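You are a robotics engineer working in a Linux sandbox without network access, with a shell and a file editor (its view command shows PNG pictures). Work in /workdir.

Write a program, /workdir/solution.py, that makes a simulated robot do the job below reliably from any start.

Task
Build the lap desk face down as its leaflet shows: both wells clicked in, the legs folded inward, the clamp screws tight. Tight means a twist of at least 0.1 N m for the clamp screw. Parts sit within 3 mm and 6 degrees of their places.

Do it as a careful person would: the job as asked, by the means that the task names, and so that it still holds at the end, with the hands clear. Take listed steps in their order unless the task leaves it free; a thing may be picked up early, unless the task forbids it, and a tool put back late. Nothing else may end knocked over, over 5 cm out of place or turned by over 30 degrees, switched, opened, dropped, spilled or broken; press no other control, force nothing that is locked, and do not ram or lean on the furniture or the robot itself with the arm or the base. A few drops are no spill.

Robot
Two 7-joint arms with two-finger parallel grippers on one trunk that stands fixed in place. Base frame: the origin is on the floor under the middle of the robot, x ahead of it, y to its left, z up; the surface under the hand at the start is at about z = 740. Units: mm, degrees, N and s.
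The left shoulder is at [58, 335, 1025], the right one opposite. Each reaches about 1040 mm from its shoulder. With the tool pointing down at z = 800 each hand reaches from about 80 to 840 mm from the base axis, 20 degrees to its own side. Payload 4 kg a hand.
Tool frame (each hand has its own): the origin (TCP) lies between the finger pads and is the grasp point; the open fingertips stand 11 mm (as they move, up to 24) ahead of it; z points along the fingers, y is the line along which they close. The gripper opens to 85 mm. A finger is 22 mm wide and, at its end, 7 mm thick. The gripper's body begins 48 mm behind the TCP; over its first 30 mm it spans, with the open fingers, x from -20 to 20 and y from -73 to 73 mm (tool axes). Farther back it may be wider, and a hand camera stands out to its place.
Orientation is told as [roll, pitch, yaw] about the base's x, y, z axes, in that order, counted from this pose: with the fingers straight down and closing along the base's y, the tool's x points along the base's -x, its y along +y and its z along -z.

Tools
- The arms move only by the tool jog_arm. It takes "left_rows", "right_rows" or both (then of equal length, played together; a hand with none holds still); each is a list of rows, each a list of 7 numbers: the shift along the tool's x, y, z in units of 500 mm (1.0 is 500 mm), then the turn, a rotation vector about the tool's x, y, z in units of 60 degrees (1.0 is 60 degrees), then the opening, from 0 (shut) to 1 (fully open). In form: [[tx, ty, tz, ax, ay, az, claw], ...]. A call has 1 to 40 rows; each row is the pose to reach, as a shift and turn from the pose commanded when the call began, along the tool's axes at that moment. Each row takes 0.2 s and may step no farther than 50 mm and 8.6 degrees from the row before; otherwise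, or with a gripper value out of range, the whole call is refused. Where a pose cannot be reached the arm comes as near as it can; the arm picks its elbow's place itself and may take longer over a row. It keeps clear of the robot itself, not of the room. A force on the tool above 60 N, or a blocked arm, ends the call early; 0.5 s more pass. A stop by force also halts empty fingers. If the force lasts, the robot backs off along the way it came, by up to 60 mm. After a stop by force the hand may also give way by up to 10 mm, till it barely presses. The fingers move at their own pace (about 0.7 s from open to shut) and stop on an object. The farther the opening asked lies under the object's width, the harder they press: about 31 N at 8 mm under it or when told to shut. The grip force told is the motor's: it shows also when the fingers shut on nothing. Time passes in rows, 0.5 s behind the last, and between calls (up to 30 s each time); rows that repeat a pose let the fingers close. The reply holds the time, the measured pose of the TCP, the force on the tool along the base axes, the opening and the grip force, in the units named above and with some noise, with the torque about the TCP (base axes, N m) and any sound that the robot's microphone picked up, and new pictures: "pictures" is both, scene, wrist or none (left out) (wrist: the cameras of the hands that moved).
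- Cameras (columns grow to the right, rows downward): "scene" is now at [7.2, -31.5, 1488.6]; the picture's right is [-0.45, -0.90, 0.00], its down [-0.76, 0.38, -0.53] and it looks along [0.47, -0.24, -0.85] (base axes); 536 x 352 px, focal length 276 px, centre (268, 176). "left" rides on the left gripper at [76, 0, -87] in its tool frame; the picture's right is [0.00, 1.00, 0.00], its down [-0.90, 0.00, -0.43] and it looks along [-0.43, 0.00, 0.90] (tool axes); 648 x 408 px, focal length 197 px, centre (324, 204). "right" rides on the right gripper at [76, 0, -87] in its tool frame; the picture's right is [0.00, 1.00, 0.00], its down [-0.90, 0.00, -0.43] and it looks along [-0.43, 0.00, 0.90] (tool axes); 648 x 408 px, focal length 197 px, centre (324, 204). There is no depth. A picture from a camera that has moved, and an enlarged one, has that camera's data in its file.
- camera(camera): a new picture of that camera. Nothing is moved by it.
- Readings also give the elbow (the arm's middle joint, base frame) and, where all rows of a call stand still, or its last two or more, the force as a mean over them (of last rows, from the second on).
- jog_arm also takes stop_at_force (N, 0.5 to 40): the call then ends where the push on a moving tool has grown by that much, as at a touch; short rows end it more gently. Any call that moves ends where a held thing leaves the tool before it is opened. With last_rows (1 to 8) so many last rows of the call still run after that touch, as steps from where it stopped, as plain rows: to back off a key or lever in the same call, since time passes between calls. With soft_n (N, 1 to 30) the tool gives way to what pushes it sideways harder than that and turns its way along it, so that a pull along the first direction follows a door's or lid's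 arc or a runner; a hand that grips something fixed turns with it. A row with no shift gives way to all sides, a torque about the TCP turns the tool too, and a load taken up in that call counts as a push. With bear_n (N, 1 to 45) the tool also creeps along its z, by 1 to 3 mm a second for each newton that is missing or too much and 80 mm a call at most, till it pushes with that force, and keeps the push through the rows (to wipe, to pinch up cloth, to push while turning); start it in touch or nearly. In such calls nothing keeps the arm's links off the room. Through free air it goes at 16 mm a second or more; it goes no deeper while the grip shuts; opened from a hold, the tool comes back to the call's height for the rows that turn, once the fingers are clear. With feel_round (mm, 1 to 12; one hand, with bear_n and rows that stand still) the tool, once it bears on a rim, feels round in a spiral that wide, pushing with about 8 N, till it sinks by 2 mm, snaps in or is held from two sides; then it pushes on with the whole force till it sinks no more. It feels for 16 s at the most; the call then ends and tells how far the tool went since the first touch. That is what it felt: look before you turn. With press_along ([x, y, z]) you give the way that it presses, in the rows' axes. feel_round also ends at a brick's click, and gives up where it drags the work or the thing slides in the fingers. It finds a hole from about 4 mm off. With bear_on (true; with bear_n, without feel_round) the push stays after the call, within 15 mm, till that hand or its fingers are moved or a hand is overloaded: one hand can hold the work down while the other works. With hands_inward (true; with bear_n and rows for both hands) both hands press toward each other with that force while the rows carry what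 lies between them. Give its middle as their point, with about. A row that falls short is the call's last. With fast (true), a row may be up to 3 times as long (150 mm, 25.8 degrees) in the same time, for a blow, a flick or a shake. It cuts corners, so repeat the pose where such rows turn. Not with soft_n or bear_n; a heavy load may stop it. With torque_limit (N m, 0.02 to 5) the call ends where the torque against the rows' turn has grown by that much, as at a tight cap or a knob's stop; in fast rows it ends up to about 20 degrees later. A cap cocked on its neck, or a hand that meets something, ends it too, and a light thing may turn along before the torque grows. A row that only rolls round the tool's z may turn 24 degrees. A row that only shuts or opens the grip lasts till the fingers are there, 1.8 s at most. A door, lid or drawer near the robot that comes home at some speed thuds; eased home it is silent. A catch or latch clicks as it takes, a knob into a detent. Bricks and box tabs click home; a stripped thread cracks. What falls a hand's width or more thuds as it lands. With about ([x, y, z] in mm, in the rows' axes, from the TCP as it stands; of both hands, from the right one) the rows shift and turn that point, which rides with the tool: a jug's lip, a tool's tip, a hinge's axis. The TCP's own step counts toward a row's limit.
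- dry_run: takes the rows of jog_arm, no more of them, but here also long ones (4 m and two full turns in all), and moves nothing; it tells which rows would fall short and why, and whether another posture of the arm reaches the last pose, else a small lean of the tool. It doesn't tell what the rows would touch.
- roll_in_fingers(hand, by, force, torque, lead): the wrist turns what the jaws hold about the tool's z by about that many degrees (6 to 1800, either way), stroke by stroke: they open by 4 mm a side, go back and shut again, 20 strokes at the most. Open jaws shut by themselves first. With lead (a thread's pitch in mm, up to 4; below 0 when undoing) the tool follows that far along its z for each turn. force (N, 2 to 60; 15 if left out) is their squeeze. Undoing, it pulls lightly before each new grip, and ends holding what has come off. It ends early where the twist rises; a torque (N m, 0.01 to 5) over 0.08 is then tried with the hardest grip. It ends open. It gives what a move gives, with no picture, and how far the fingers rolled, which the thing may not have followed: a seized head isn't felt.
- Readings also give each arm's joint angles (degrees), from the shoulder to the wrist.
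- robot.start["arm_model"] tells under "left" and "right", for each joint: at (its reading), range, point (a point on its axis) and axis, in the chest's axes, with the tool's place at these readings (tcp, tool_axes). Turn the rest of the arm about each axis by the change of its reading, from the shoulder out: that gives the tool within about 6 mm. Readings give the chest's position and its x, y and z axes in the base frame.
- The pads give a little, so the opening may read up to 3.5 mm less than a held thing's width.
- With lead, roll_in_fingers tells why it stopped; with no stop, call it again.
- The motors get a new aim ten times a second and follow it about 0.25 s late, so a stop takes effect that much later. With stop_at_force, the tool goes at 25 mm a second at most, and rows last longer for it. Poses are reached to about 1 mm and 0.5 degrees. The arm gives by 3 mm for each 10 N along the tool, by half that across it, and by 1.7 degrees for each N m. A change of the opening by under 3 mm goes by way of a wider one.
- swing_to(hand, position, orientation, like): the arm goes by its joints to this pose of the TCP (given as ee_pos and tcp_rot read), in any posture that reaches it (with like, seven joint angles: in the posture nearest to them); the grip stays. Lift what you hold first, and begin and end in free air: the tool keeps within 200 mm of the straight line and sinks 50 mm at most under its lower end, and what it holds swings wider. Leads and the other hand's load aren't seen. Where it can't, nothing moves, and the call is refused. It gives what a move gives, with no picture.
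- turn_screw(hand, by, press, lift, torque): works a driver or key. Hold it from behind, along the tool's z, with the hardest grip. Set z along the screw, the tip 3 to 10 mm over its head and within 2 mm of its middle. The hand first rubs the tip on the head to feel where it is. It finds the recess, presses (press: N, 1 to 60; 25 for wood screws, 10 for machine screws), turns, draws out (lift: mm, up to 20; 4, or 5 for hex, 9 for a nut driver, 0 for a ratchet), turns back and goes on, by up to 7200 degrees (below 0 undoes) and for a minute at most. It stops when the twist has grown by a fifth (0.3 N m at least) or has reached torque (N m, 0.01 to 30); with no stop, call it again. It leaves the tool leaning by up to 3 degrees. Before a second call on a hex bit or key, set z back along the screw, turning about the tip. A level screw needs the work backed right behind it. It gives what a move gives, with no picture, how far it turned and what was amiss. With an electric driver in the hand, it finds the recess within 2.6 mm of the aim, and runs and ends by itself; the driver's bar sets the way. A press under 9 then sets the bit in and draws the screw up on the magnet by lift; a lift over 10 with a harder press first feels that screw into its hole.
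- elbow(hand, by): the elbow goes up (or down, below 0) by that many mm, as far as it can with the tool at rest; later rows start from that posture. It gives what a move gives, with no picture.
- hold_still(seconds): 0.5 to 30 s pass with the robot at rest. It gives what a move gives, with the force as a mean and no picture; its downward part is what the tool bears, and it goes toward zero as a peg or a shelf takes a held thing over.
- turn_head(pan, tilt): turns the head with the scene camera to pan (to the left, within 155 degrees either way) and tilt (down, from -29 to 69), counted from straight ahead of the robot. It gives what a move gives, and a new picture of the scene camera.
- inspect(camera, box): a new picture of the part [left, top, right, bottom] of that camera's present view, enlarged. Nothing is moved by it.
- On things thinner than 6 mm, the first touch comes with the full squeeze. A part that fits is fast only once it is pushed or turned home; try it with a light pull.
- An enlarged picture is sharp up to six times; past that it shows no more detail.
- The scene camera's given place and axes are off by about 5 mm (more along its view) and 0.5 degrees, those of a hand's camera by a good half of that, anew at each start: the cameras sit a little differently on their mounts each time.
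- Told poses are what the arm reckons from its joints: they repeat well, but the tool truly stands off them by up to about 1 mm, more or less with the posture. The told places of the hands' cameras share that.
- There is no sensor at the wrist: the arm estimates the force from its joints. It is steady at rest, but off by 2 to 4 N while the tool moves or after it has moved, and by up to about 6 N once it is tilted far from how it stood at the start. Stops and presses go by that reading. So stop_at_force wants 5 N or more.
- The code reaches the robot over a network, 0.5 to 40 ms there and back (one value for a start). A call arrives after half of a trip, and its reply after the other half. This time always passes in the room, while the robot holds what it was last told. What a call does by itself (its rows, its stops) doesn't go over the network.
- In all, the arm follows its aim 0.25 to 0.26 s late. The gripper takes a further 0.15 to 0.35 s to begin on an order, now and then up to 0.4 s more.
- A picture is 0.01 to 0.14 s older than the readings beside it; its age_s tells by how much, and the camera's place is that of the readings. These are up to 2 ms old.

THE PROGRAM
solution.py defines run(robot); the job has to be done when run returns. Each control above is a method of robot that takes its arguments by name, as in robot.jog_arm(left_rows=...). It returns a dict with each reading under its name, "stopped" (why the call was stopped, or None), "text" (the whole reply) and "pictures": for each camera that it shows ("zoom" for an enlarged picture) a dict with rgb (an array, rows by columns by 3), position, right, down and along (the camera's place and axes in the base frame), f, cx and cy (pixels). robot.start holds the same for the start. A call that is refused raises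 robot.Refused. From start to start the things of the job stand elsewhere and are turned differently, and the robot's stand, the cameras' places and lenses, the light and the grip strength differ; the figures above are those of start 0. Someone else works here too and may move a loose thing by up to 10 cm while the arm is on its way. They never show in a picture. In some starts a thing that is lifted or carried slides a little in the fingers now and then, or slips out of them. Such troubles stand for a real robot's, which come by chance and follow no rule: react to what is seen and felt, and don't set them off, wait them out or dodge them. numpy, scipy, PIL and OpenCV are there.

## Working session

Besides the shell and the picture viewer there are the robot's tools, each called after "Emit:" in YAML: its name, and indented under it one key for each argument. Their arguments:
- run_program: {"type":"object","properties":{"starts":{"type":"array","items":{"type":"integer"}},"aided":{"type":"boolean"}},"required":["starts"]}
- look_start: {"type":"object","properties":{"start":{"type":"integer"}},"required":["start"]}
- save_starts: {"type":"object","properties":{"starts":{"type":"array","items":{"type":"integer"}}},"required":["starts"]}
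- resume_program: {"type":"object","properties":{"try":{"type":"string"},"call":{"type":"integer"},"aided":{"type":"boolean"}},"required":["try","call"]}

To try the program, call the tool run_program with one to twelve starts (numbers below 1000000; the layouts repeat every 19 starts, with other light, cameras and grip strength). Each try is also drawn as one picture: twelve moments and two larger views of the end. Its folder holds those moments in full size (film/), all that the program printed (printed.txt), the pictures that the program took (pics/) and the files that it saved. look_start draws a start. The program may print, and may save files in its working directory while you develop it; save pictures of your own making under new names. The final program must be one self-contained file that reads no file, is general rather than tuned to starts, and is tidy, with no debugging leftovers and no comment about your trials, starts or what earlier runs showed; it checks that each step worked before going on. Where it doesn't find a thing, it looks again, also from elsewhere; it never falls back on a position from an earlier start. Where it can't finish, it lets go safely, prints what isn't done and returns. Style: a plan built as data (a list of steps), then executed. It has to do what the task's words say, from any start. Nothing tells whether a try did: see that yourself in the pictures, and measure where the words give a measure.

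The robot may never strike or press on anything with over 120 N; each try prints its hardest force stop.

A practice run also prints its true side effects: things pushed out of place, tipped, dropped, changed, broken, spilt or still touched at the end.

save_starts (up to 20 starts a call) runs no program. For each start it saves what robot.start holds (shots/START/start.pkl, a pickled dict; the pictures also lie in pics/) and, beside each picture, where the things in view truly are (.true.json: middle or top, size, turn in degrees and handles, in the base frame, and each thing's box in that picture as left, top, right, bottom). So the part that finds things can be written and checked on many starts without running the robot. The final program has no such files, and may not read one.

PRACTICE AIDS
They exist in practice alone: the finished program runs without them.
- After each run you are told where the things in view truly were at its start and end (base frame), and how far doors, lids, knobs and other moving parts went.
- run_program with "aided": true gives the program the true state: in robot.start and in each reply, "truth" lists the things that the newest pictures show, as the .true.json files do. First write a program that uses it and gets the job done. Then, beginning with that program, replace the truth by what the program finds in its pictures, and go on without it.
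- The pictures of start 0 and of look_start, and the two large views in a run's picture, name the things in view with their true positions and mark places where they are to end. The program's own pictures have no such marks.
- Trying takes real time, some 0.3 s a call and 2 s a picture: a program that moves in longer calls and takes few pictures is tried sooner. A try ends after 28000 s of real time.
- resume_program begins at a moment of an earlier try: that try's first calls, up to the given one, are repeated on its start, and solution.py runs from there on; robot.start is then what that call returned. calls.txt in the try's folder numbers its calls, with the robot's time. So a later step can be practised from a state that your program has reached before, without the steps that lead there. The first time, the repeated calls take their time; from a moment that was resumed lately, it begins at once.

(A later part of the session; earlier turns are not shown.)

```bash
cd /workdir && cat src/f_plan.py; head -260 src/g_steps.py
```

```text
# ------------------------------------------------------------------------- choosing grasps

HOVER = 46.0


@dataclass
class Grip:
    """A place for the fingertips on a part; they close along its y axis."""
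    spot: np.ndarray
    width: float
    slack: float = 2.5      # how much lower a corner of a leaning finger may come
    cost: float = 0.0


GRIPS = {
    PEN_WELL: [Grip(pose(z=14), 46, 2)],
    CRAYON_WELL: [Grip(pose(y=y, z=13, yaw=90), 22, 1.5, abs(y) / 5) for y in (0, -20, 20)],
    LEG: [Grip(pose(-60, y, 1.7, yaw=90), 10, 0.3, abs(y) / 5) for y in (0, -20, 20)]
    + [Grip(pose(-15, y, 1.7), 10, 0.3, 10) for y in (-82, 82)],
    CLAMP: [Grip(pose(0, y, 3.8, yaw=90), 40, cost=abs(y)) for y in (0, -7, 7)]
    + [Grip(pose(x, 0, 3.8), 20, cost=3 + abs(x) / 2) for x in (0, -12, 12)],
    SCREW: [Grip(pose(z=14.5), 10.6, 3.5)],
    LYING_SCREW: [Grip(pose(5.3, 0, 2.5), 10.6, 1.7)]
    + [Grip(pose(0, y, 1.7, yaw=90), 21, 0.9, 8) for y in (0, -5, 5)],
}


@dataclass
class Grasp:
    T: np.ndarray       # the tool's pose in the part's frame
    width: float
    opening: float
    cost: float


def grasps(thing):
    """The ways to take hold of a loose part."""
    leans = (0, -12, 12, -24, 24, -36, 36) if thing.kind is thing.kind.part else (0, -20, 20, 54)
    for grip, turn, lean, play in itertools.product(
            GRIPS[thing.kind], range(0, 360, 180 if thing.kind.period else 15), leans, (14, 7)):
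        sine = np.sin(np.radians(lean))
        along = np.sign(lean) * 11 - grip.slack / sine if 11 * abs(sine) > grip.slack else 0
        T = grip.spot @ pose(yaw=turn, pitch=lean) @ DOWN @ pose(along, 0, -fingertips(grip.width))
        cost = grip.cost + min(abs(lean), 36) / 3 + 14 / play
        yield Grasp(T, grip.width, grip.width + play, cost)


class Terrain:
    """How high things stand on the table, for keeping the hands clear of them."""
    MARGINS = (1, 45), (4, 6), (10, 2)      # distance kept, and the cost of coming nearer

    def __init__(self, survey, board, things):
        self.survey, self.relief = survey, relief(board, things)
        height = TABLE + np.maximum(self.relief, survey.ground)
        self.maps = [cv2.dilate(height, disc(margin * MAP_SCALE)) for margin, _ in self.MARGINS]

    def bare(self, points):
        """Whether these points lie over the bare table."""
        return points[:, 0].min() > self.survey.front + 25 and self.cost(points) < 20

    def cost(self, points):
        """How badly these points are crowded."""
        limit = np.subtract(self.maps[0].shape[::-1], 1)
        u, v = on_map(points).astype(int).clip(0, limit).T
        under = [points[:, 2] < height[v, u] for height in self.maps]
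        off_wall = points[:, 1].min() - self.survey.wall
        if off_wall < 8 or (points[under[-1], 2] > TABLE + 45).any():
            return np.inf
        return (sum(hit.any() * cost for hit, (_, cost) in zip(under, self.MARGINS))
                + under[0].sum() + max(0, 30 - off_wall) / 3)


def effort(arm, terrain, T, opening):
    """The cost of bringing a hand down to pose T."""
    strain = max(arm.strain(T), arm.strain(shifted(T, z=HOVER)))
    return strain if strain == np.inf else strain + terrain.cost(apply(T, hand_points(opening)))


def best_goal(arm, terrain, load, goals):
    """Of some poses for a part in the fingers, the easiest: (cost, pose)."""
    tool = inv(load.T)
    return min(((effort(arm, terrain, goal @ tool, load.width + 8), goal) for goal in goals),
               key=first, default=(np.inf, None))


# ---------------------------------------------------------------------------------- steps

@dataclass(eq=False)
class Seat:
    """Where a part belongs, in the board's frame."""
    name: str
    kind: Kind
    T: np.ndarray
    depth: float        # how far the part goes in
    push: float = 7     # the force at which it counts as stopped
    clicks: bool = False
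    pressed: bool = False   # a part has been felt to go home
    outlook: tuple = None   # once a part has been over it: an arm, and a pose to look from


CLAMP_TOP = 30.6        # over the table
THREAD = 6.2            # how far a screw goes in by turning
DETOUR = 29             # the cost of setting a part down and taking it anew
CAUTIOUS = -490, 660    # how far right and ahead the hands may go before the room is surveyed
SEARCH = (0, 0), (1.5, 0), (-1.5, 0), (0, 1.2), (0, -1.2), (3, 0), (-3, 0)


class Builder:
    """Carries out the steps and keeps track of where things are."""

    def __init__(self, robot):
        self.robot = robot
        self.sounds = []    # of the wells' catches, each with the pose of the hand at the time
        self.arms = [Arm(robot, name, self.sounds) for name in ("right", "left")]
        self.board = self.survey = None
        self.head_offset = np.eye(4)
        self.filled, self.failed, self.doubted = [], [], []

    def fitted(self):
        return [Thing(seat.kind, self.board @ seat.T) for seat in self.filled]

    def terrain(self, without=None):
        loose = [thing for thing in self.survey.loose if thing is not without]
        return Terrain(self.survey, self.board, self.fitted() + loose)

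    def goals(self, seat, kind):
        """The poses in which a part of this kind fills a seat."""
        return [T @ inv(kind.tumble) for T in seat.kind.alike(self.board @ seat.T)]

    # moving about

    def turning_place(self, arm, T):
        """The upright pose nearest to T at which the hand and its load can turn freely."""
        wall, back = (self.survey.wall, self.survey.back) if self.survey else CAUTIOUS
        room = 125
        if arm.load:
            room = max(room, norm(apply(arm.load.T, arm.load.kind.points), axis=1).max() + 12)
        spot = np.array([min(T[0, 3], back - room + 20), max(T[1, 3], wall + room)])
        out = spot - arm.shoulder[:2]
        spot = arm.shoulder[:2] + out * np.clip(norm(out), 260, 680) / norm(out)
        outward = np.degrees(np.arctan2(out[1], out[0]))
        roll = arm.posture(T)[6]
        roll += wrap(outward + 180 - heading(T) - roll)
        height = max(T[2, 3], TABLE + HOVER + arm.bulk()[:, 2].max())
        return pose(*spot, height, yaw=outward + 180 - np.clip(roll, -162, 162)) @ DOWN

    def rise(self, arm):
        """Lifts the fingers and their load so that a swing passes over all on the table."""
        sag = min(80, 0.02 * arm.reading("joint angles")[2] ** 2)   # of a swing with the elbow out
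        lacking = TABLE + HOVER + sag - apply(arm.T, arm.bulk())[:, 2].min()
        if lacking > 2:
            arm.line(shifted(arm.aim, z=lacking), 10)
        if sag > 6:
            arm.raise_elbow()

    def travel(self, arm, goal, swing=False):
        self.rise(arm)
        distance, angle = apart(arm.T, goal)
        if swing or distance > 40 or angle > 20:
            leave, arrive = self.turning_place(arm, arm.aim), self.turning_place(arm, goal)
            if max(apart(arm.T, leave)) > 3:
                arm.move(leave)
                self.rise(arm)
            arm.swing(arrive)
        arm.move(goal)

    def park(self, arm):
        if apart(arm.T, arm.home)[0] > 20:
            self.travel(arm, arm.home)

    def use(self, arm):
        """Makes this arm the one that works over the table."""
        if arm is not self.arm:
            self.park(self.arm)
            self.arm = arm
        if not arm.calibrated:
            self.calibrate_hand(arm)

    def stand_over(self, seat, level, gap):
        """Brings a hand upright over a seat; gives the pose with its fingertips at a level."""
        spot = self.board @ pose(*seat.T[:2, 3], level + fingertips(gap))
        options = [(arm.strain(T) + (arm is not self.arm) + abs(arm.posture(T)[6] + 60) / 200,
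                    arm, T) for arm in self.arms
                   for T in (spot @ pose(yaw=yaw) @ DOWN for yaw in (90, -90))
                   if arm.strain(T) < np.inf and arm.posture(T)[6] < 45]
        if not options:
            raise Trouble(f"{seat.name} is out of reach")
        _, arm, hand = min(options, key=first)
        self.use(arm)
        arm.open_to(gap)
        self.travel(arm, shifted(hand, z=25), swing=True)
        return hand

    # looking

    def calibrate_hand(self, arm):
        """Finds where the hand's camera truly sits, from three views of the board."""
        x, y = self.board[:2, 3]
        outward = np.degrees(np.arctan2(y - arm.shoulder[1], x - arm.shoulder[0]))
        stations = [pose(x, y, TABLE + 140, yaw=outward - turn) @ DOWN for turn in (70, 180, 290)]
        views = []
        for T in stations:
            self.travel(arm, T)
            arm.open_to(85)
            views.append(arm.look_around((x, y, TABLE + 12), 230, 1.0))
        board, offset, score = calibrate(views, self.board, (20, 20, 0.01, 3, 0.1, 0.1),
                                         self.fitted())
        if score < 0.6:
            raise Trouble(f"the {arm.name} camera does not make out the board")
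        self.board, arm.mount, arm.calibrated = board, arm.mount @ offset, True

    def look_over_table(self, thoroughly):
        """Finds the board and the loose parts with the head; thoroughly, also with the hands."""
        for arm in sorted(self.arms, key=lambda arm: arm is not self.arm):
            self.park(arm)
        arm, load = self.arm, self.arm.load
        lens = self.robot.turn_head(pan=0, tilt=58)["pictures"]["scene"]
        head = camera_pose(lens)
        pictures = photograph(self.robot, "scene", lens, head)
        views = [overview(pictures, head @ self.head_offset)]
        board = find_board(views[0])
        if self.survey and apart(board, self.board)[1] > 90:
            board = board @ pose(yaw=180)
        self.board = board
        if not self.survey or thoroughly and not load:
            self.calibrate_hand(arm)
            _, offset, _ = calibrate(views, self.board, (0.3, 0.3, 0.01, 0.1), self.fitted())
            self.head_offset = self.head_offset @ offset
            views = [overview(pictures, head @ self.head_offset)]
        if thoroughly and not load:
            views += map(self.look_from_hand, sorted(self.arms, key=lambda other: other is not arm))
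        held = [Thing(load.kind, arm.T @ load.T)] if load else []
        self.survey = Survey(views, self.board, self.fitted() + held, self.doubted, self.survey)

    def look_from_hand(self, arm):
        """An overview from the far side, which shows what is hidden from the head."""
        self.use(arm)
        self.travel(arm, pose(540, 180 * arm.side - 30, TABLE + 340, yaw=180) @ DOWN)
        arm.open_to(85)
        camera = arm.T @ arm.mount
        view = overview(photograph(self.robot, arm.name, arm.lens, camera), camera)
        view.hide(fingers(arm.gap), arm.T, 10)
        return view

    def see_board(self, spot, others=()):
        """Measures the board anew round a spot."""
        arm = self.arm
        eye = (arm.T @ arm.mount)[:3, 3]
        view = arm.look_around((*(eye[:2] + spot[:2]) / 2, TABLE + 12), 140, 1.4)
        level = pose(*self.board[:2, 3], TABLE, yaw=heading(self.board))
        guesses = [level @ pose(yaw=yaw) for yaw in (-2, 0, 2)]
        T, score = refine(view, BOARD, guesses, 15, (4, 4, 0.6, 2, 0.1, 0.1),
                          hidden=self.fitted() + list(others))
        if score < 0.45:
            raise Trouble("the board is not where it was")
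        self.board = T

    def see_loose(self, thing):
        """Measures a loose part from close by; tells whether it lies much as was thought."""
        view = self.arm.look_at(apply(thing.T, thing.kind.points), 19)
        pivot, found = pose(*thing.kind.middle(thing.T)), []
        twins = [other for other in self.fitted() if other.kind is thing.kind.part]
        for way in thing.kind.part.ways:
            steps = 0 if not way.period else 2 if way is way.part else 22
            guesses = [about(pivot, pose(yaw=step * 100 / way.radius), thing.T)
                       for step in range(-steps, steps + 1)]
            T, score = refine(view, way, guesses, 14, (3, 3, 0.3, 4 * bool(steps), 0, 0),
                              hidden=twins)
            found.append((score, way, T))
        score, way, T = max(found, key=first)
        propped = resting(self.terrain(without=thing).relief, way, T)
        if propped[2, 3] > TABLE + 2:
            T, score = clearer((T, score), refine_propped(view, way, propped, 14, twins))
        if score < way.least:
            self.doubted.append(thing)
            raise Trouble(f"the {way.name} is not where it was")
        as_thought = way is thing.kind and apart(T, thing.T)[1] < 12
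        thing.kind, thing.T, thing.sureness = way, T, 1.0
        return as_thought

    def see_load(self):
        """Measures how the part sits in the fingers; tells whether it was made out."""
        arm, kind = self.arm, self.arm.load.kind
        before, pads = arm.T @ arm.load.T, arm.T @ pose(z=fingertips(arm.load.width) - 3)
        span = 6 + 0.45 * kind.radius
        view = arm.look_at(apply(before, kind.points), span + 3)
        sags, play = [pose(z=z) for z in (0, 1.5, 3, 5, 7, 9, 11)], 0
        if kind is LEG:     # it sags by rolling round the bar that is held
            pads = pose(*pads[:3, 3], yaw=heading(pads)) @ DOWN
            sags, play = [pose(roll=k * np.sign(arm.load.T[1, 3])) for k in range(0, 14, 2)], 1.5
        guesses = [about(pads, sag, before) for sag in sags]
        T, score = refine(view, kind, guesses, 0.7 + play, (0.2 + play, 0.5, 1, 1, 0, play), pads)
        if score < 0.9:
            guesses = [about(pads, pose(pitch=pitch), guess) for guess in guesses[::2]
                       for pitch in (0, -4, 4, -9, 9, -15, 15, -23, 23)]
            rival = refine(view, kind, guesses, span, (3, 0.5, 3, 1, 8, play), pads)
            other, score = clearer((T, score), rival)
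            if view.across(apply(T, kind.points), apply(other, kind.points)) > 1.8:
                T = other
        if score < kind.least:
            return False
        droop = turn_between(pads, T @ inv(before) @ pads)[0]     # levels out as the part lands
        arm.load.T = inv(arm.T) @ about(pads, pose(roll=-droop), T)
        return True

    # taking and fitting parts

    def best_grasp(self, thing, seat):
        """How a loose part is best taken for a seat: (cost, arm, grasp)."""
        terrain = self.terrain(without=thing)
        options = []
        for grasp, arm in itertools.product(grasps(thing), self.arms):
            T = thing.T @ grasp.T
            cost = grasp.cost + effort(arm, terrain, T, grasp.opening)
            if cost < np.inf:
                cost += 2 * (arm is not self.arm) + 3 * (not arm.calibrated)
                cost += 25 * sum(apart(T, B)[0] < 12 and abs(T[:3, 1] @ B[:3, 1]) > 0.85
                                 for B in self.failed)
                options.append((cost + abs(arm.posture(T)[6]) / 200, arm, grasp))
        best = np.inf, None, None
        for cost, arm, grasp in sorted(options, key=first):
            if cost < best[0]:
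                load = Load(thing.kind, inv(grasp.T), grasp.width, thing.T)
                cost += min(DETOUR, best_goal(arm, terrain, load, self.goals(seat, thing.kind))[0])
                best = min(best, (cost, arm, grasp), key=first)
        return best

    def choose(self, seat):
        """The arm, the loose part and the grasp that serve a seat best."""
        options = []
        for thing in self.survey.loose:
            if thing.kind.part is seat.kind:
                cost, arm, grasp = self.best_grasp(thing, seat)
                in_the_way = thing.T[2, 3] > TABLE + 2
                cost += 200 * (max(0, 0.4 - thing.sureness) - in_the_way) - thing.T[1, 3] / 40
                options.append((cost, arm, thing, grasp))
        cost, *choice = min(options, key=first, default=[np.inf])
        if cost == np.inf:
            raise Trouble(f"no {seat.kind.name} is in sight and within reach")
        return choice

    def pick(self, arm, thing, grasp):
        """Takes a loose part, unless it proves to lie otherwise; a grasp that fails is noted."""
        self.use(arm)
```

```bash
cd /workdir && tail -n +261 src/g_steps.py; cat src/h_run.py
```

```text
        self.failed.append(thing.T @ grasp.T)
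        self.travel(arm, shifted(thing.T @ grasp.T, z=HOVER))
        arm.open_to(max(grasp.opening, 24))
        if self.see_loose(thing) and arm.strain(thing.T @ grasp.T) < np.inf:
            self.grip(thing, grasp)
        self.failed.pop()
        if arm.load:
            arm.line(shifted(arm.aim, z=HOVER + 12 * (thing.kind is LEG)), 10)

    def grip(self, thing, grasp):
        arm, goal = self.arm, thing.T @ grasp.T
        arm.open_to(grasp.opening)
        arm.line(shifted(goal, z=HOVER - 10), 10)
        if arm.feel(goal, 4) and arm.T[2, 3] > goal[2, 3] + 1.5:
            raise Trouble(f"something is in the way of the {thing.kind.name}")
        arm.open_to(0)
        if abs(arm.gap - grasp.width) > 2.5:
            arm.open_to(grasp.opening)
            raise Trouble(f"the fingers did not get the {thing.kind.name}")
        self.survey.loose.remove(thing)
        arm.load = Load(thing.kind, inv(arm.T) @ thing.T, grasp.width, thing.T)
        arm.load.T[1, 3] = inv(grasp.T)[1, 3]

    def release(self):
        load, self.arm.load = self.arm.load, None
        self.arm.open_to(load.width + 8)

    def free_spot(self, seat):
        """A pose on the table for the part in the fingers, from which it can go to its seat."""
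        arm, load, terrain = self.arm, self.arm.load, self.terrain()
        under, around = load.kind.patch(6), load.kind.patch(32)
        spots = [pose(x, y, TABLE, yaw=yaw) for x in range(250, 680, 25)
                 for y in range(-400, 260, 25) for yaw in range(0, 360, 30)]
        spots = [T for T in spots if terrain.bare(apply(T, under))]
        spots.sort(key=lambda T: terrain.cost(apply(T, around)) + norm(T[:2, 3] - (430, 0)) / 20)
        options = []
        for spot in [load.origin] + spots:
            cost, _ = best_goal(arm, terrain, load, [spot])
            if cost < 20:
                cost += self.best_grasp(Thing(load.kind, spot), seat)[0] if seat else 0
                options.append((cost, spot))
            if len(options) > 60 or len(options) > 11 and min(map(first, options)) < DETOUR:
                break
        return min(options, key=first, default=(0, load.origin))[1]

    def set_down(self, seat=None):
        arm, load, goal = self.arm, self.arm.load, self.free_spot(seat)
        self.travel(arm, shifted(goal @ inv(load.T), z=HOVER + 10))
        if not arm.feel(shifted(goal @ inv(load.T), z=4), 5):
            arm.feel(shifted(goal @ inv(load.T), z=-4), 1, 5)
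        self.release()
        self.survey.loose.append(Thing(load.kind, goal))

    def insert(self, seat):
        """Lowers the part in the fingers into its seat; tells whether it went home."""
        arm, load = self.arm, self.arm.load
        cost, goal = best_goal(arm, self.terrain(), load, self.goals(seat, load.kind))
        if cost >= DETOUR:
            return False
        on_board = inv(self.board) @ goal
        seat.outlook = arm, shifted(goal @ inv(load.T), z=35)
        self.travel(arm, shifted(goal @ inv(load.T), z=HOVER))
        if not self.see_load():
            return False
        self.see_board(goal[:3, 3], [Thing(load.kind, arm.T @ load.T)])
        home = self.board @ on_board @ inv(load.T)
        if effort(arm, self.terrain(), home, load.width + 8) >= DETOUR + 5:
            return False
        arm.line(shifted(home, z=HOVER - 10), 8)
        for x, y in SEARCH:
            aim = shifted(home, *apply(pose(yaw=heading(home)), (x, y, 0)))
            if not arm.feel(shifted(aim, z=seat.depth + 4), 4):
                arm.feel(shifted(aim, z=-5), 1.5, seat.push)
            if arm.T[2, 3] < home[2, 3] + 3.5:
                return True
            arm.line(shifted(arm.aim, z=10), 5)
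        return False

    def clicked(self, seat):
        """Whether the last sound from a well's half of the board was that of its catch taking."""
        sounds = [sound for sound, T in self.sounds
                  if (inv(self.board) @ T)[0, 3] * seat.T[0, 3] > 0]
        return sounds[-1:] == ["snap"]

    def press(self, seat):
        """Presses on a well that has not clicked or has popped again; tells whether it holds."""
        for force in (10, 25):
            if not self.clicked(seat):
                hand = self.stand_over(seat, seat.T[2, 3] + seat.kind.height, 0)
                self.arm.feel(shifted(hand, z=-12), 1.5, force)
                self.arm.line(shifted(self.arm.aim, z=25), 5)
        return self.clicked(seat)

    def secure(self, seat):
        if not self.press(seat):
            raise Trouble(f"the {seat.name} does not click")

    def check_seat(self, seat):
        """Tells by eye whether a part sits in its seat; one that lies askew counts as loose."""
        (arm, above), pressed = seat.outlook, seat.pressed
        seat.outlook, seat.pressed = None, False
        self.use(arm)
        self.travel(arm, above)
        self.see_board(apply(self.board, seat.T[:3, 3]), [Thing(seat.kind, self.board @ seat.T)])
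        goal, kind = self.board @ seat.T, SCREW_HEAD if seat.kind is SCREW else seat.kind
        view = arm.look_at(apply(goal, kind.points), 12)
        spread = 1, 1, 0.5, 2 * bool(kind.period), 1, 1
        T, score = clearer(*(refine(view, kind, [goal], span, spread) for span in (1, 8)))
        if score < kind.least and pressed:
            raise Trouble(f"{seat.name} did not stay in its place")
        if score < kind.least:
            return False
        off = (kind.middle(T) - kind.middle(goal)) @ goal[:3, :3]
        if kind is LEG and pressed:
            off[0] = 0      # the bearings leave no play across the bar
        in_place = norm(off) < 2 and apart(T, goal)[1] < 4
        home = in_place and (not seat.clicks or self.press(seat))
        self.survey.loose = [thing for thing in self.survey.loose if apart(thing.T, T)[0] > 12]
        if not home:
            self.survey.loose.append(Thing(seat.kind, T))
        return home

    def fit(self, seat):
        """Takes a loose part to its seat, by way of a free spot if one grasp cannot do it."""
        for _ in range(15):
            if self.arm.load:
                seat.pressed = any(self.insert(seat) for _ in range(2))
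                if seat.pressed:
                    self.release()
                else:
                    seat.outlook = None
                    self.set_down(seat)
            elif not seat.outlook:
                self.pick(*self.choose(seat))
            elif self.check_seat(seat):
                self.filled.append(seat)
                return
        raise Trouble(f"{seat.name} does not go in")

    # tightening

    def see_screw(self, seat, proud):
        """The screw's axis, how far its head stands over the clamp, and how its recess looks."""
        goal = self.board @ seat.T
        self.see_board(goal[:3, 3])
        seated = self.board @ seat.T @ pose(z=-THREAD)
        view = self.arm.look_at(apply(seated @ pose(z=proud), SCREW_HEAD.points), 10)
        T, score = refine(view, SCREW_HEAD, [seated @ pose(z=proud)], 4, (1, 1, 0, 0, 0, 0))
        if score < 0.25:
            raise Trouble(f"the {seat.name} is not to be seen")
        top, axis = (apply(U, (0, 0, SCREW.height)) for U in (T, seated))
        ray = top - view.eye
        on_axis = view.eye + ray * (ray[:2] @ (axis - view.eye)[:2]) / (ray[:2] @ ray[:2])
        grid = np.mgrid[-3.2:3.3:0.2, -3.2:3.3:0.2, 0:1].reshape(3, -1).T
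        recess = sample(view.rgb, view.px(top + grid[norm(grid, axis=1) < 3.3])[None])
        return on_axis, on_axis[2] - axis[2], recess[0].mean(axis=1)

    def grip_head(self, seat):
        self.arm.open_to(0)
        if abs(self.arm.gap - 10.6) > 1.5:
            self.arm.open_to(19)
            raise Trouble(f"the fingers did not get {seat.name}")

    def pull_up(self, seat):
        """Twists a seated head slowly and hard, a weak grip for longer; tells whether it held."""
        arm = self.arm
        self.grip_head(seat)
        spells = int(200 / max(20, arm.reading("finger_force")))
        for _ in range(spells):
            arm.roll(12, 0.31)
        held = arm.gap > 9.6
        arm.open_to(19)
        arm.roll(-12 * spells)
        return held

    def tighten(self, seat):
        """Turns a screw home by its head, stroke by stroke, till it resists the hardest grip."""
        hand, arm = self.stand_over(seat, CLAMP_TOP, 19), self.arm
        axis, proud, _ = self.see_screw(seat, THREAD)
        hand[:2, 3] = axis[:2]
        if arm.feel(shifted(hand, z=4), 4) or not arm.feel(shifted(hand, z=-6), 1, 8):
            raise Trouble(f"the clamp under {seat.name} was not felt")
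        hand[2, 3] = arm.T[2, 3] + 0.4
        arm.line(shifted(hand, z=12), 6)
        arm.swing(shifted(hand, z=12))
        arm.line(hand, 4, rest=2)
        before = None
        for _ in range(24):
            axis, proud, recess = self.see_screw(seat, proud)
            same = before is not None and np.corrcoef(before, recess)[0, 1]
            before = recess
            if norm(axis[:2] - hand[:2, 3]) > 1.3:
                hand[:2, 3] = axis[:2]
                arm.line(hand, 2)
            if same > 0.9 and proud < 1.2 and self.pull_up(seat):
                return
            stroke = 135 if proud > 0.2 else 45
            for _ in range(5 if proud > 2.6 else 3 if proud > 1.6 else 1):
                self.grip_head(seat)
                arm.roll(stroke, stroke / 5.9)
                arm.open_to(19)
                arm.roll(-stroke)
        raise Trouble(f"{seat.name} does not get tight")

    def leave(self):
        """Lets go of anything that is held, if need be on the spot, and takes the hand away."""
        arm, mishaps = self.arm, (Trouble, self.robot.Refused)
        with suppress(*mishaps):
            if arm.load:
                self.set_down()
        with suppress(*mishaps):
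            if arm.load:
                arm.feel(shifted(arm.T, z=TABLE - arm.T[2, 3]), 5)
                self.release()
        with suppress(*mishaps):
            self.park(arm)


# ----------------------------------------------------------------------------------- plan

@dataclass
class Step:
    text: str
    action: callable
    seat: Seat


def plan(board):
    """The leaflet's steps; within each, from the robot's left to its right."""
    corners = sorted(CORNERS, key=lambda c: -apply(board, (140 * c[0], 52 * c[1], 0))[1])
    wells = [Seat("pen well", PEN_WELL, pose(77.7, 0, 2.9), 9, clicks=True),
             Seat("crayon well", CRAYON_WELL, pose(-78, 0, 2.8), 9, clicks=True)]
    legs = [Seat(f"leg {n}", LEG, pose(80 * end, 0, 12, yaw=90 + 90 * end), 18, push=11)
            for n, (end, _) in enumerate(corners[::2], 1)]
    clamps = [Seat(f"clamp {n}", CLAMP, pose(140 * end, 52 * side, 22.5), 8)
              for n, (end, side) in enumerate(corners, 1)]
    screws = [Seat(f"screw {n}", SCREW, pose(152.6 * end, 52 * side, 20.8), 10)
              for n, (end, side) in enumerate(corners, 1)]
    steps = [Step(f"fit {seat.name}", Builder.fit, seat) for seat in wells + legs + clamps]
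    for seat in screws:
        steps += [Step(f"put in {seat.name}", Builder.fit, seat),
                  Step(f"tighten {seat.name}", Builder.tighten, seat)]
    return steps + [Step(f"check {seat.name}", Builder.secure, seat) for seat in wells]


def run(robot):
    builder = Builder(robot)
    steps, failures, lost = None, 0, True
    while steps != [] and failures < 8:
        try:
            if lost:
                builder.look_over_table(thoroughly=failures % 3 == 2)
                steps, lost = steps or plan(builder.board), False
            steps[0].action(builder, steps[0].seat)
            steps, failures = steps[1:], 0
        except (Trouble, robot.Refused) as trouble:
            print(f"{steps[0].text if steps else 'looking'}: {trouble}")
            failures, lost = failures + 1, True
    builder.leave()
    if steps != []:
        print("Not done:", ", ".join(step.text for step in steps) if steps else "all of it")
```

```bash
cd /workdir && ./mk.sh final && python3 lint.py; cat src/z_debug.py; cat dev/inj6.py; cat t27.py; ls runs | tail -30
```

```text
1496 solution.py
undefined []
unused ['_', '__init__', '__post_init__']
attrs never read []
long [] lines 1496
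[]


# ================================================================= development logging only
import pickle, time, traceback, warnings
warnings.simplefilter('ignore')
np.set_printoptions(precision=2, suppress=True, linewidth=200)
_D = dict(log=open('log.txt', 'w'), n=0, t=0, truth={}, k=0, calls=0, B=None)
_NAMES = {'desk board': BOARD, 'pen well': PEN_WELL, 'crayon well': CRAYON_WELL, 'folding leg': LEG, 'leg clamp': CLAMP, 'clamp screw': SCREW}
def note(*a):
    print(f"{_D['t']:6.1f} #{_D['calls']}", *a, file=_D['log'], flush=True)
def _six(T):
    return np.r_[T[:3, 3], Rotation.from_matrix(T[:3, :3]).as_euler('xyz', degrees=True)[::-1]]
def _near(kind, p):
    c = [t for t in _D['truth'] if _NAMES.get(t['name']) is (SCREW if kind is SCREW_HEAD else kind.part)]
    if not c: return ''
    t = min(c, key=lambda t: norm(np.subtract(t['centre'], p)))
    return f"TRUE {[int(x) for x in t['centre']]} y{t['yaw']:.0f} t{t['tilt']}"
def _clear(st, h, a, b):
    B = _D['B']
    if not B or not B.survey: return
    m, arm = st['arm_model'][h], [x for x in B.arms if x.name == h][0]
    P = hand_points(round(arm.gap))
    if arm.load: P = np.vstack([P, apply(arm.load.T, arm.load.kind.points)])
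    H = B.terrain().maps[1]; out = []
    for u in np.linspace(0, 1, 31):
        T = pose(*st['chest position'])
        for q, at, p, ax in zip(a + (b - a) * u, m['at'], m['point'], m['axis']):
            J = np.eye(4); J[:3, :3] = Rotation.from_rotvec(np.multiply(ax, q - at), degrees=True).as_matrix()
            T = T @ pose(*p) @ J @ inv(pose(*p))
        E = pose(*m['tcp']); E[:3, :3] = np.transpose(m['tool_axes']); X = apply(T @ E, P)
        i, j = on_map(X).astype(int).clip(0, np.subtract(H.shape[::-1], 1)).T
        c = X[:, 2] - H[j, i]; out.append((c.min(), u, X[c.argmin()].round().tolist(), X[:, 2].min(), X[:, 1].min() - B.survey.wall))
    w = min(out)
    note(f"CLEAR {w[0]:.0f} at {w[1]:.2f} {w[2]} low {min(o[3] for o in out):.0f} wall {min(o[4] for o in out):.0f} load {arm.load and arm.load.kind.name}")
class _Robot:
    def __init__(s, r): s.r, s.start, s.Refused = r, r.start, r.Refused
    def __getattr__(s, name):
        def f(**k):
            if name == 'swing_to': q0 = np.array(_D.get('last', s.start)[k['hand'] + '_joint angles'])
            try: r = getattr(s.r, name)(**k)
            except s.Refused as e:
                note(name, 'REFUSED', e); raise
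            if 'left_joint angles' in r: _D['last'] = r
            if name == 'swing_to': _clear(s.start, k['hand'], q0, np.array(r[k['hand'] + '_joint angles']))
            _D['calls'] += 1; _D['t'] = r.get('t', _D['t'])
            if r.get('truth') and r.get('pictures'): _D['truth'] = r['truth']
            if name == 'turn_head': _D['struth'] = r.get('truth') or []
            h = k.get('hand') or ('left' if 'left_rows' in k else 'right' if 'right_rows' in k else None)
            if h:
                rows = k.get(h + '_rows'); g = lambda x: r[f'{h}_{x}']
                known = ('t:', 'left_', 'right_', 'chest', 'head pan', 'right joints allow', 'left joints allow', 'stops so')
                note('  ', h[0], name[:5], '' if rows is None else f"{len(rows)}x{np.round(np.array(rows[-1]) * ([500] * 3 + [60] * 3 + [85]), 1).tolist()}",
                     {a: b for a, b in k.items() if np.isscalar(b) and a != 'hand'} or '', f"p{g('ee_pos')} r{g('tcp_rot')} F{g('wrist_force')} T{g('torque')[2]} g{g('finger_gap')}/{g('finger_force')} q3,7={g('joint angles')[2]},{g('joint angles')[6]} ey{g('elbow')[1]:.0f}",
                     *[l[:160] for l in r['text'].split('\n') if not l.startswith(known)])
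            return r
        return f
def _draw(v, items, size=420):
    im = np.uint8((v.rgb / 255) ** .7 * 255); im[v.seen == 0] = im[v.seen == 0] * .7 + np.array([0, 0, 60])
    k = size / max(im.shape)
    im = cv2.resize(im, None, fx=k, fy=k, interpolation=cv2.INTER_CUBIC if k > 1 else cv2.INTER_AREA)
    for kind, T in items:
        for s in kind.outlines:
            for u in np.round((v.px(apply(T, silhouette(v, s, T)[0])) + .5) * k - .5).astype(int):
                if 0 <= u[0] < im.shape[1] and 0 <= u[1] < im.shape[0]: im[u[1], u[0]] = (0, 255, 255) if kind is CRAYON_WELL else (255, 0, 0)
    return im
_refine = refine
def refine(view, kind, guesses, span, spread, frame=None, hidden=()):
    views = [view]
    T, s = _refine(view, kind, guesses, span, spread, frame, hidden)
    if views[0].eye[2] < 1100:
        _D['n'] += 1
        note(f"SEE {_D['n']:03d} {_D.get('fn')} {kind.name if kind is kind.part else 'LYING'} s{s:.2f} mid{kind.middle(T)} ypr{_six(T)[3:]} d{kind.middle(T) - kind.middle(guesses[0])}", _near(kind, kind.middle(T)))
        im = _draw(views[0], [(kind, T)]); cv2.putText(im, f"{_D['n']} {_D.get('fn')} {s:.2f}", (3, 12), 0, .45, (255, 255, 0))
        cv2.imwrite(f"see{_D['n']:03d}.png", im[..., ::-1])
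        if kind is not BOARD or s < .7:
            pickle.dump(dict(fn=_D.get('fn'), views=[dict(rgb=cv2.imencode('.png', np.uint8(v.rgb + .5))[1], seen=cv2.imencode('.png', v.seen)[1], camera=v.camera, eye=v.eye, low=v.low, level=v.level, scale=v.scale) for v in views],
                         kind=kind.name if kind is kind.part else 'lying', guesses=guesses, span=span, spread=spread, frame=frame, hidden=[(t.kind.name, t.T) for t in hidden], T=T, s=s, truth=_D['truth'], tool=_D['B'].arm.T, gap=_D['B'].arm.gap), open(f"see{_D['n']:03d}.pkl", 'wb'))
    return T, s
_Survey = Survey
def Survey(views, *a):
    _D['views'] = views; return _Survey(views, *a)
_photograph = photograph
def photograph(*a):
    p = _photograph(*a)
    if a[1] == 'scene': _D['pics'] = []
    _D['pics'].append([{**q, 'rgb': cv2.imencode('.png', np.uint8(q['rgb']))[1]} for q in p]); return p
def _wrap(name):
    f = getattr(Builder, name)
    def g(self, *a, **k):
        _D['B'] = self; old = _D.get('fn'); _D['fn'] = name
        if not name.startswith('see'): note('==', name, *[getattr(x, 'name', '') for x in a])
        try: r = f(self, *a, **k)
        except Trouble as e:
            note('!!', name, e); raise
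        finally: _D['fn'] = old
        if name == 'choose': note('   chose', r[0].name, _six(r[1].T), _six(r[1].T @ r[2].T @ DOWN), r[2].opening)
        if name == 'pull_up': self.see_screw(a[0], 0)
        if name == 'see_screw':
            same = _D.get('recess') is not None and np.corrcoef(_D['recess'], r[2])[0, 1]; _D['recess'] = r[2]
            note(f"proud {r[1]:.2f} same {same:.3f}", apply(inv(self.arm.T), r[0]))
        if name == 'insert': note('   inserted', r)
        if name == 'see_load': note('   load', _six(self.arm.load.T @ DOWN))
        if name == 'calibrate_hand': note('   cal', _six(a[0].mount), _six(self.board))
        if name == 'look_over_table':
            _D['k'] += 1; S = self.survey
            note('   loose', [(t.kind.name[:5] if t.kind is t.kind.part else 'LYING', *_six(t.T)[:4].round().astype(int).tolist(), round(t.sureness, 2)) for t in S.loose])
            for n, v in zip(('', 'b', 'c'), _D['views']): cv2.imwrite(f"survey{_D['k']}{n}.jpg", _draw(v, [(t.kind, t.T) for t in S.loose], 1092).transpose(1, 0, 2)[::-1, ::-1, ::-1])
            note('   truth', [(t['name'][-5:], *map(int, t['centre']), t['tilt']) for t in _D['struth'] if t['name'] in _NAMES and not any(apart(pose(*t['centre']), pose(*f.kind.middle(f.T)))[0] < 8 for f in self.fitted())] if _D['k'] > 1 else '')
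            pickle.dump(dict(pics=_D['pics'], cams=[v.camera for v in _D.pop('views')], truth=_D['struth'], board=self.board, fitted=[(t.kind.name, t.T) for t in self.fitted()]), open(f"survey{_D['k']}.pkl", 'wb'))
        return r
    setattr(Builder, name, g)
for _n in [n for n in vars(Builder) if not n.startswith('_') and n not in ('fitted', 'terrain', 'goals', 'best_grasp', 'grip_head', 'turning_place', 'rise', 'travel', 'park', 'use', 'release', 'grip') and callable(getattr(Builder, n))]: _wrap(_n)
_run = run
def run(robot):
    t0 = time.time()
    try: _run(_Robot(robot))
    except Exception:
        print(traceback.format_exc()[-700:])
    print(f"sim {_D['t']:.0f} real {time.time() - t0:.0f} cpu {time.process_time():.0f}")

_rng, _done = [], set()
def _r(self):
    if not _rng: _rng.append(np.random.default_rng(int(abs(sum(self.robot.start['left_ee_pos']) + self.robot.start['pictures']['scene']['f']) * 10)))
    return _rng[0]
_see_load, _check, _choose, _grasps = Builder.see_load, Builder.check_seat, Builder.choose, grasps
def _sl(self):
    ok = _see_load(self); load = self.arm.load; key = len(self.filled)
    if ok and load.kind is LEG and key not in _done:
        _done.add(key); d = _r(self).uniform(3, 11) * _r(self).choice([-1, 1])
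        note('OFFSET', round(d, 1)); load.T = load.T @ pose(y=d)
    return ok
def _cs(self, seat):
    ok = _check(self, seat)
    if not ok and _r(self).random() < 0.5: raise Trouble('by survey')
    return ok
def _ch(self, seat):
    _D['lean'] = _r(self).random() < 0.5
    return _choose(self, seat)
def grasps(thing):
    for g in _grasps(thing):
        if _D.get('lean') and thing.kind is LEG and g.T[2, 2] < -0.95: g.cost += 18
        yield g
Builder.see_load, Builder.check_seat, Builder.choose = _sl, _cs, _ch
_plan = plan
def plan(board): steps = _plan(board); return steps[:4] + steps[-2:]
from t26 import *
from solution import *
def dull(v,r): return fresh(v,cv2.morphologyEx(v.rgb,cv2.MORPH_OPEN,S.disc(r*v.scale))) if r else v
def load(r,twins):
    R=[]
    for n,d,v,t,tw in C['see_load']:
        view=dull(v,r); before,pads=d['guesses'][0],d['frame']; hid=tw if twins else []
        pads=pose(*pads[:3,3],yaw=heading(pads))@DOWN; kind,play=LEG,1.5; span=6+.45*kind.radius
        sags=[pose(roll=k*np.sign((inv(d['tool'])@before)[1,3])) for k in range(0,14,2)]
        guesses=[about(pads,s,before) for s in sags]
        T,score=refine([view],kind,guesses,.7+play,(.2+play,.5,1,1,0,play),pads,hid)
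        if score<.9:
            guesses=[about(pads,pose(pitch=p),g) for g in guesses[::2] for p in (0,-4,4,-9,9,-15,15,-23,23)]
            other,score=clearer((T,score),refine([view],kind,guesses,span,(3,.5,3,1,8,play),pads,hid))
            if view.across(apply(T,kind.points),apply(other,kind.points))>1.8: T=other
        R.append((n,score,err(T,t)))
    return R
def seat(r):
    R=[]
    for n,d,v,t,tw in C['check_seat']:
        v=dull(v,r)
        T,s=clearer(*(refine([v],LEG,d['guesses'],span,(1,1,.5,2,1,1)) for span in (1,8))); R.append((n,s,err(T,t)))
    return R
r=float(sys.argv[1]); R=load(r,0); report(f'load {r}',R,4); print('     z>4.5:',[(x[0],int(x[2][2])) for x in R if abs(x[2][2])>4.5])
041_start117
041_start118
041_start119
041_start120
041_start121
041_start122
041_start123
042_start121
043_start121
044_start121
045_start121
045_start124
045_start125
045_start126
045_start127
045_start128
045_start129
045_start130
045_start131
045_start132
045_start133
045_start137
046_start121
046_start124
046_start125
046_start127
046_start129
046_start130
046_start132
046_start133
```

```bash
cd /workdir && cat runs/046_start125/log.txt | cut -c1-220 | grep -v CLEAR | tail -60; ls runs/046_start125
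```

```text
 197.8 #108    r jog_a 4x[0.0, 0.0, 14.0, 0.0, -0.0, -0.0, 0.0] {'stop_at_force': 7} p[398.8, 6.8, 800.8] r[0.0, 0.0, -177.0] F[-0.1, 0.9, -0.5] T0.07 g10.1/26.9 q3,7=0.5,-41.3 ey-142
 202.4 #109    r jog_a 19x[0.0, 0.1, 27.0, -0.0, -0.0, -0.0, 0.0] {'stop_at_force': 11} p[398.8, 6.4, 778.7] r[-0.3, 0.0, -177.0] F[0.3, 0.1, 0.3] T0.15 g10.1/27.0 q3,7=0.3,-41.0 ey-135 stopped in row 19 (right hand): th
 202.4 #109    inserted True
 203.7 #110    r jog_a 2x[0.0, 0.0, 0.0, 0.0, 0.0, 0.0, 18.0]  p[398.9, 6.5, 778.7] r[-0.3, 0.0, -177.0] F[0.1, 0.8, -0.2] T0.03 g18.3/0.0 q3,7=0.3,-41.0 ey-135
 203.7 #110 == check_seat leg 1
 205.1 #111    r jog_a 4x[0.0, -0.2, -31.3, -0.0, -0.0, -0.0, 18.0]  p[398.2, 6.4, 809.6] r[-0.3, 0.0, -177.0] F[0.9, 1.7, -0.5] T-0.09 g18.3/0.1 q3,7=0.3,-41.1 ey-147
 206.2 #112    r jog_a 3x[1.2, -0.3, -2.9, -0.1, 0.0, 0.3, 18.0]  p[399.3, 6.5, 812.8] r[-0.3, 0.0, -177.5] F[-0.9, 0.9, -1.0] T-0.02 g18.3/0.1 q3,7=0.4,-41.4 ey-148
 206.2 #113 SEE 028 see_board board s0.99 mid[ 405.55 -133.15  745.97] ypr[-87.25  -0.    -0.  ] d[-0.23  0.02 -0.03] TRUE [406, -133, 755] y-87 t0
 206.2 #114 SEE 029 check_seat leg s0.77 mid[401.99 -53.8  756.4 ] ypr[-87.05  -0.08   0.01] d[ 0.28 -0.56 -0.56] TRUE [403, -54, 757] y-87 t0
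 206.2 #114 SEE 030 check_seat leg s0.77 mid[401.99 -53.8  756.4 ] ypr[-87.05  -0.08   0.01] d[ 0.28 -0.56 -0.56] TRUE [403, -54, 757] y-87 t0
 206.2 #114 == fit leg 2
 206.2 #114 == choose leg 2
 206.2 #114    chose right [ 367.74 -407.49  740.    -95.23    0.      0.  ] [ 450.8  -399.58  767.94  -95.23  -24.      0.  ] 24
 206.2 #114 == pick right  
 213.9 #115    r swing   p[451.5, -399.4, 814.3] r[0.2, 0.2, -95.4] F[-0.7, 1.4, 0.8] T0.05 g18.3/0.0 q3,7=-2.5,93.1 ey-382
 217.0 #116    r swing   p[450.9, -399.4, 814.2] r[-0.2, -23.9, -95.2] F[0.2, 2.3, 0.6] T0.12 g18.3/0.2 q3,7=-0.6,47.8 ey-305
 218.2 #117    r jog_a 3x[0.0, -0.0, 0.0, 0.0, -0.0, -0.0, 18.0]  p[450.8, -399.5, 814.3] r[-0.2, -23.9, -95.2] F[0.8, 2.3, 0.4] T0.11 g18.3/0.0 q3,7=-0.6,47.9 ey-305
 219.3 #118    r jog_a 2x[0.0, 0.0, 0.0, 0.0, 0.0, 0.0, 24.0]  p[450.8, -399.5, 814.3] r[-0.2, -23.9, -95.2] F[0.7, 2.1, 0.1] T0.13 g24.6/0.1 q3,7=-0.6,47.9 ey-305
 219.3 #119 SEE 031 see_loose leg s0.72 mid[ 368.93 -411.13  744.44] ypr[-95.   0.   0.] d[ 1.2  -3.64 -0.56] TRUE [369, -411, 745] y-95 t0
 220.3 #120    r jog_a 2x[1.4, 1.5, 10.9, -0.1, 0.0, -0.2, 24.0]  p[452.4, -402.6, 803.7] r[-0.2, -23.9, -95.2] F[-0.4, 0.3, 0.8] T0.19 g24.6/0.1 q3,7=0.0,47.2 ey-304
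 222.8 #121    r jog_a 10x[14.6, 0.0, 32.9, 0.0, -0.0, 0.0, 24.0] {'stop_at_force': 7} p[452.3, -403.1, 767.0] r[-0.2, -23.9, -95.2] F[-0.2, 1.2, -0.5] T0.2 g24.6/0.1 q3,7=2.0,43.3 ey-294
 224.4 #122    r jog_a 2x[0.0, 0.0, 0.0, 0.0, 0.0, 0.0, 0.0]  p[452.2, -403.2, 766.9] r[-0.3, -23.9, -94.7] F[0.7, 2.3, -0.4] T0.07 g10.1/26.5 q3,7=2.0,43.4 ey-294
 226.1 #123    r jog_a 6x[-23.6, 0.0, -53.0, -0.0, -0.0, -0.0, 0.0]  p[451.3, -403.0, 825.3] r[-0.1, -23.8, -94.8] F[0.8, 0.9, -2.3] T0.0 g10.1/26.6 q3,7=-1.3,49.4 ey-310
 226.1 #123 == insert leg 2
 228.7 #124    r swing   p[451.7, -349.4, 842.6] r[0.2, 0.1, -95.2] F[-0.5, 0.8, -3.0] T-0.09 g10.1/27.3 q3,7=-1.4,87.1 ey-350
 229.9 #125    r jog_a 3x[0.0, 0.0, 0.0, 0.0, -0.0, -0.0, 0.0]  p[451.6, -349.2, 842.6] r[0.1, 0.1, -95.2] F[-0.4, 0.0, -3.8] T-0.16 g10.1/27.2 q3,7=-1.4,87.0 ey-349
 240.3 #126    r swing   p[327.7, -231.6, 842.5] r[-0.1, 0.1, 93.0] F[0.6, 0.6, -1.3] T-0.12 g10.1/27.1 q3,7=1.9,-106.0 ey-288
 244.6 #127    r swing   p[327.9, -232.4, 825.5] r[-0.5, -24.1, 93.2] F[-0.2, 0.7, -0.7] T-0.12 g10.1/27.1 q3,7=-0.5,-34.8 ey-356
 245.7 #128    r jog_a 3x[0.0, -0.0, 0.0, -0.0, 0.0, -0.0, 0.0]  p[327.7, -232.4, 825.5] r[-0.5, -24.1, 93.2] F[0.2, 0.7, -1.4] T0.08 g10.1/26.7 q3,7=-0.5,-34.8 ey-356
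 245.7 #129 SEE 032 see_load leg s0.63 mid[ 408.73 -210.36  797.44] ypr[93.31 -0.19  3.85] d[-0.27  2.78 -5.92] TRUE [409, -212, 799] y94 t3
 245.7 #129 SEE 033 see_load leg s0.74 mid[ 408.74 -210.49  797.16] ypr[93.39  0.65  3.02] d[-0.26  2.65 -6.2 ] TRUE [409, -212, 799] y94 t3
 245.7 #129    load [ -4.04 -82.24  34.03  -0.4   24.77  -0.44]
 245.7 #129 OFFSET -9.4
 245.7 #130 SEE 034 see_board board s0.97 mid[ 406.72 -132.83  745.84] ypr[-87.28   0.02  -0.  ] d[ 1.17  0.31 -0.16] TRUE [406, -133, 755] y-87 t0
 247.3 #131    r jog_a 2x[5.3, 8.8, 7.2, 0.2, -0.9, 0.5, 0.0]  p[319.7, -234.7, 816.8] r[-0.4, -24.5, 92.7] F[0.8, 0.8, 0.4] T0.08 g10.1/26.4 q3,7=-2.1,-30.0 ey-364
 248.6 #132    r jog_a 4x[5.9, 0.1, 12.7, 0.0, 0.0, 0.0, 0.0] {'stop_at_force': 7} p[318.6, -234.0, 801.9] r[-0.3, -24.5, 92.7] F[2.1, -0.4, -1.7] T0.05 g10.1/27.0 q3,7=-4.5,-25.0 ey-374
 253.0 #133    r jog_a 19x[11.3, 0.1, 24.5, -0.0, -0.0, -0.0, 0.0] {'stop_at_force': 11} p[319.2, -233.6, 779.0] r[-0.5, -25.1, 92.7] F[-0.9, 0.3, 1.1] T-0.02 g10.1/26.8 q3,7=-9.4,-14.9 ey-397 stopped in row 19 (right ha
 253.0 #133    inserted True
 254.5 #134    r jog_a 2x[0.0, 0.0, 0.0, 0.0, 0.0, 0.0, 18.0]  p[319.4, -234.7, 779.2] r[-0.5, -24.6, 92.6] F[0.3, -0.3, -0.1] T0.0 g18.3/0.0 q3,7=-9.1,-15.6 ey-394
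 254.5 #134 == check_seat leg 2
 255.8 #135    r jog_a 4x[-14.8, -0.3, -31.6, 0.0, -0.0, 0.0, 18.0]  p[319.1, -235.0, 814.2] r[-0.6, -24.6, 92.7] F[0.1, -0.4, 0.3] T-0.09 g18.3/0.1 q3,7=-2.5,-28.4 ey-367
 256.9 #136    r jog_a 3x[-1.2, -9.0, 0.0, -0.4, 1.2, -0.3, 18.0]  p[328.4, -232.3, 814.3] r[0.0, -23.5, 92.8] F[1.0, -0.7, 0.0] T0.05 g18.3/0.1 q3,7=-1.1,-33.2 ey-357
 256.9 #137 SEE 035 see_board board s0.96 mid[ 406.73 -132.75  745.85] ypr[-87.23   0.01  -0.  ] d[ 0.01  0.08 -0.15] TRUE [406, -133, 755] y-87 t0
 256.9 #138 SEE 036 check_seat leg s0.47 mid[ 410.11 -213.1   756.58] ypr[93.39 -0.2   0.62] d[-0.49 -0.44 -0.25] TRUE [400, -214, 757] y93 t0
 256.9 #138 SEE 037 check_seat leg s0.48 mid[ 418.29 -212.63  756.51] ypr[93.28 -0.25  0.47] d[ 7.69  0.03 -0.32] TRUE [400, -214, 757] y93 t0
 256.9 #138 == secure pen well
 256.9 #138 == press pen well
 256.9 #138 == clicked pen well
 256.9 #138 == clicked pen well
 256.9 #138 == clicked pen well
 256.9 #138 == secure crayon well
 256.9 #138 == press crayon well
 256.9 #138 == clicked crayon well
 256.9 #138 == clicked crayon well
 256.9 #138 == clicked crayon well
 256.9 #138 == leave
 261.4 #139    r swing   p[328.1, -232.0, 814.4] r[0.0, -0.2, 93.2] F[-0.3, -0.3, -0.4] T0.02 g18.3/0.1 q3,7=1.6,-104.2 ey-277
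 262.6 #140    r jog_a 3x[-0.0, -0.0, 0.0, 0.0, -0.0, -0.0, 18.0]  p[328.0, -232.0, 814.3] r[0.1, -0.2, 93.2] F[-0.3, 0.2, -0.5] T0.04 g18.3/0.0 q3,7=1.6,-104.2 ey-277
 273.3 #141    r swing   p[480.4, -364.4, 1179.9] r[0.2, -0.1, -89.9] F[1.1, -0.1, 0.5] T-0.07 g18.3/0.0 q3,7=-1.0,94.7 ey-346
 274.4 #142    r jog_a 3x[0.0, 0.0, 0.0, -0.0, 0.0, -0.0, 18.0]  p[480.3, -364.3, 1180.0] r[0.2, -0.1, -89.9] F[1.3, -0.2, 0.7] T-0.12 g18.3/0.0 q3,7=-1.0,94.7 ey-346
calls.txt
film
film.png
log.txt
pics
printed.txt
see001.png
see002.png
see003.png
see004.pkl
see004.png
see005.pkl
see005.png
see006.png
see007.png
see008.pkl
see008.png
see009.pkl
see009.png
see010.pkl
see010.png
see011.pkl
see011.png
see012.png
see013.png
see014.pkl
see014.png
see015.pkl
see015.png
see016.pkl
see016.png
see017.pkl
see017.png
see018.pkl
see018.png
see019.png
see020.png
see021.pkl
see021.png
see022.pkl
see022.png
see023.pkl
see023.png
see024.pkl
see024.png
see025.pkl
see025.png
see026.pkl
see026.png
see027.png
see028.png
see029.pkl
see029.png
see030.pkl
see030.png
see031.pkl
see031.png
see032.pkl
see032.png
see033.pkl
see033.png
see034.png
see035.png
see036.pkl
see036.png
see037.pkl
see037.png
solution.py
survey1.jpg
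survey1.pkl
survey2.jpg
survey2.pkl
```

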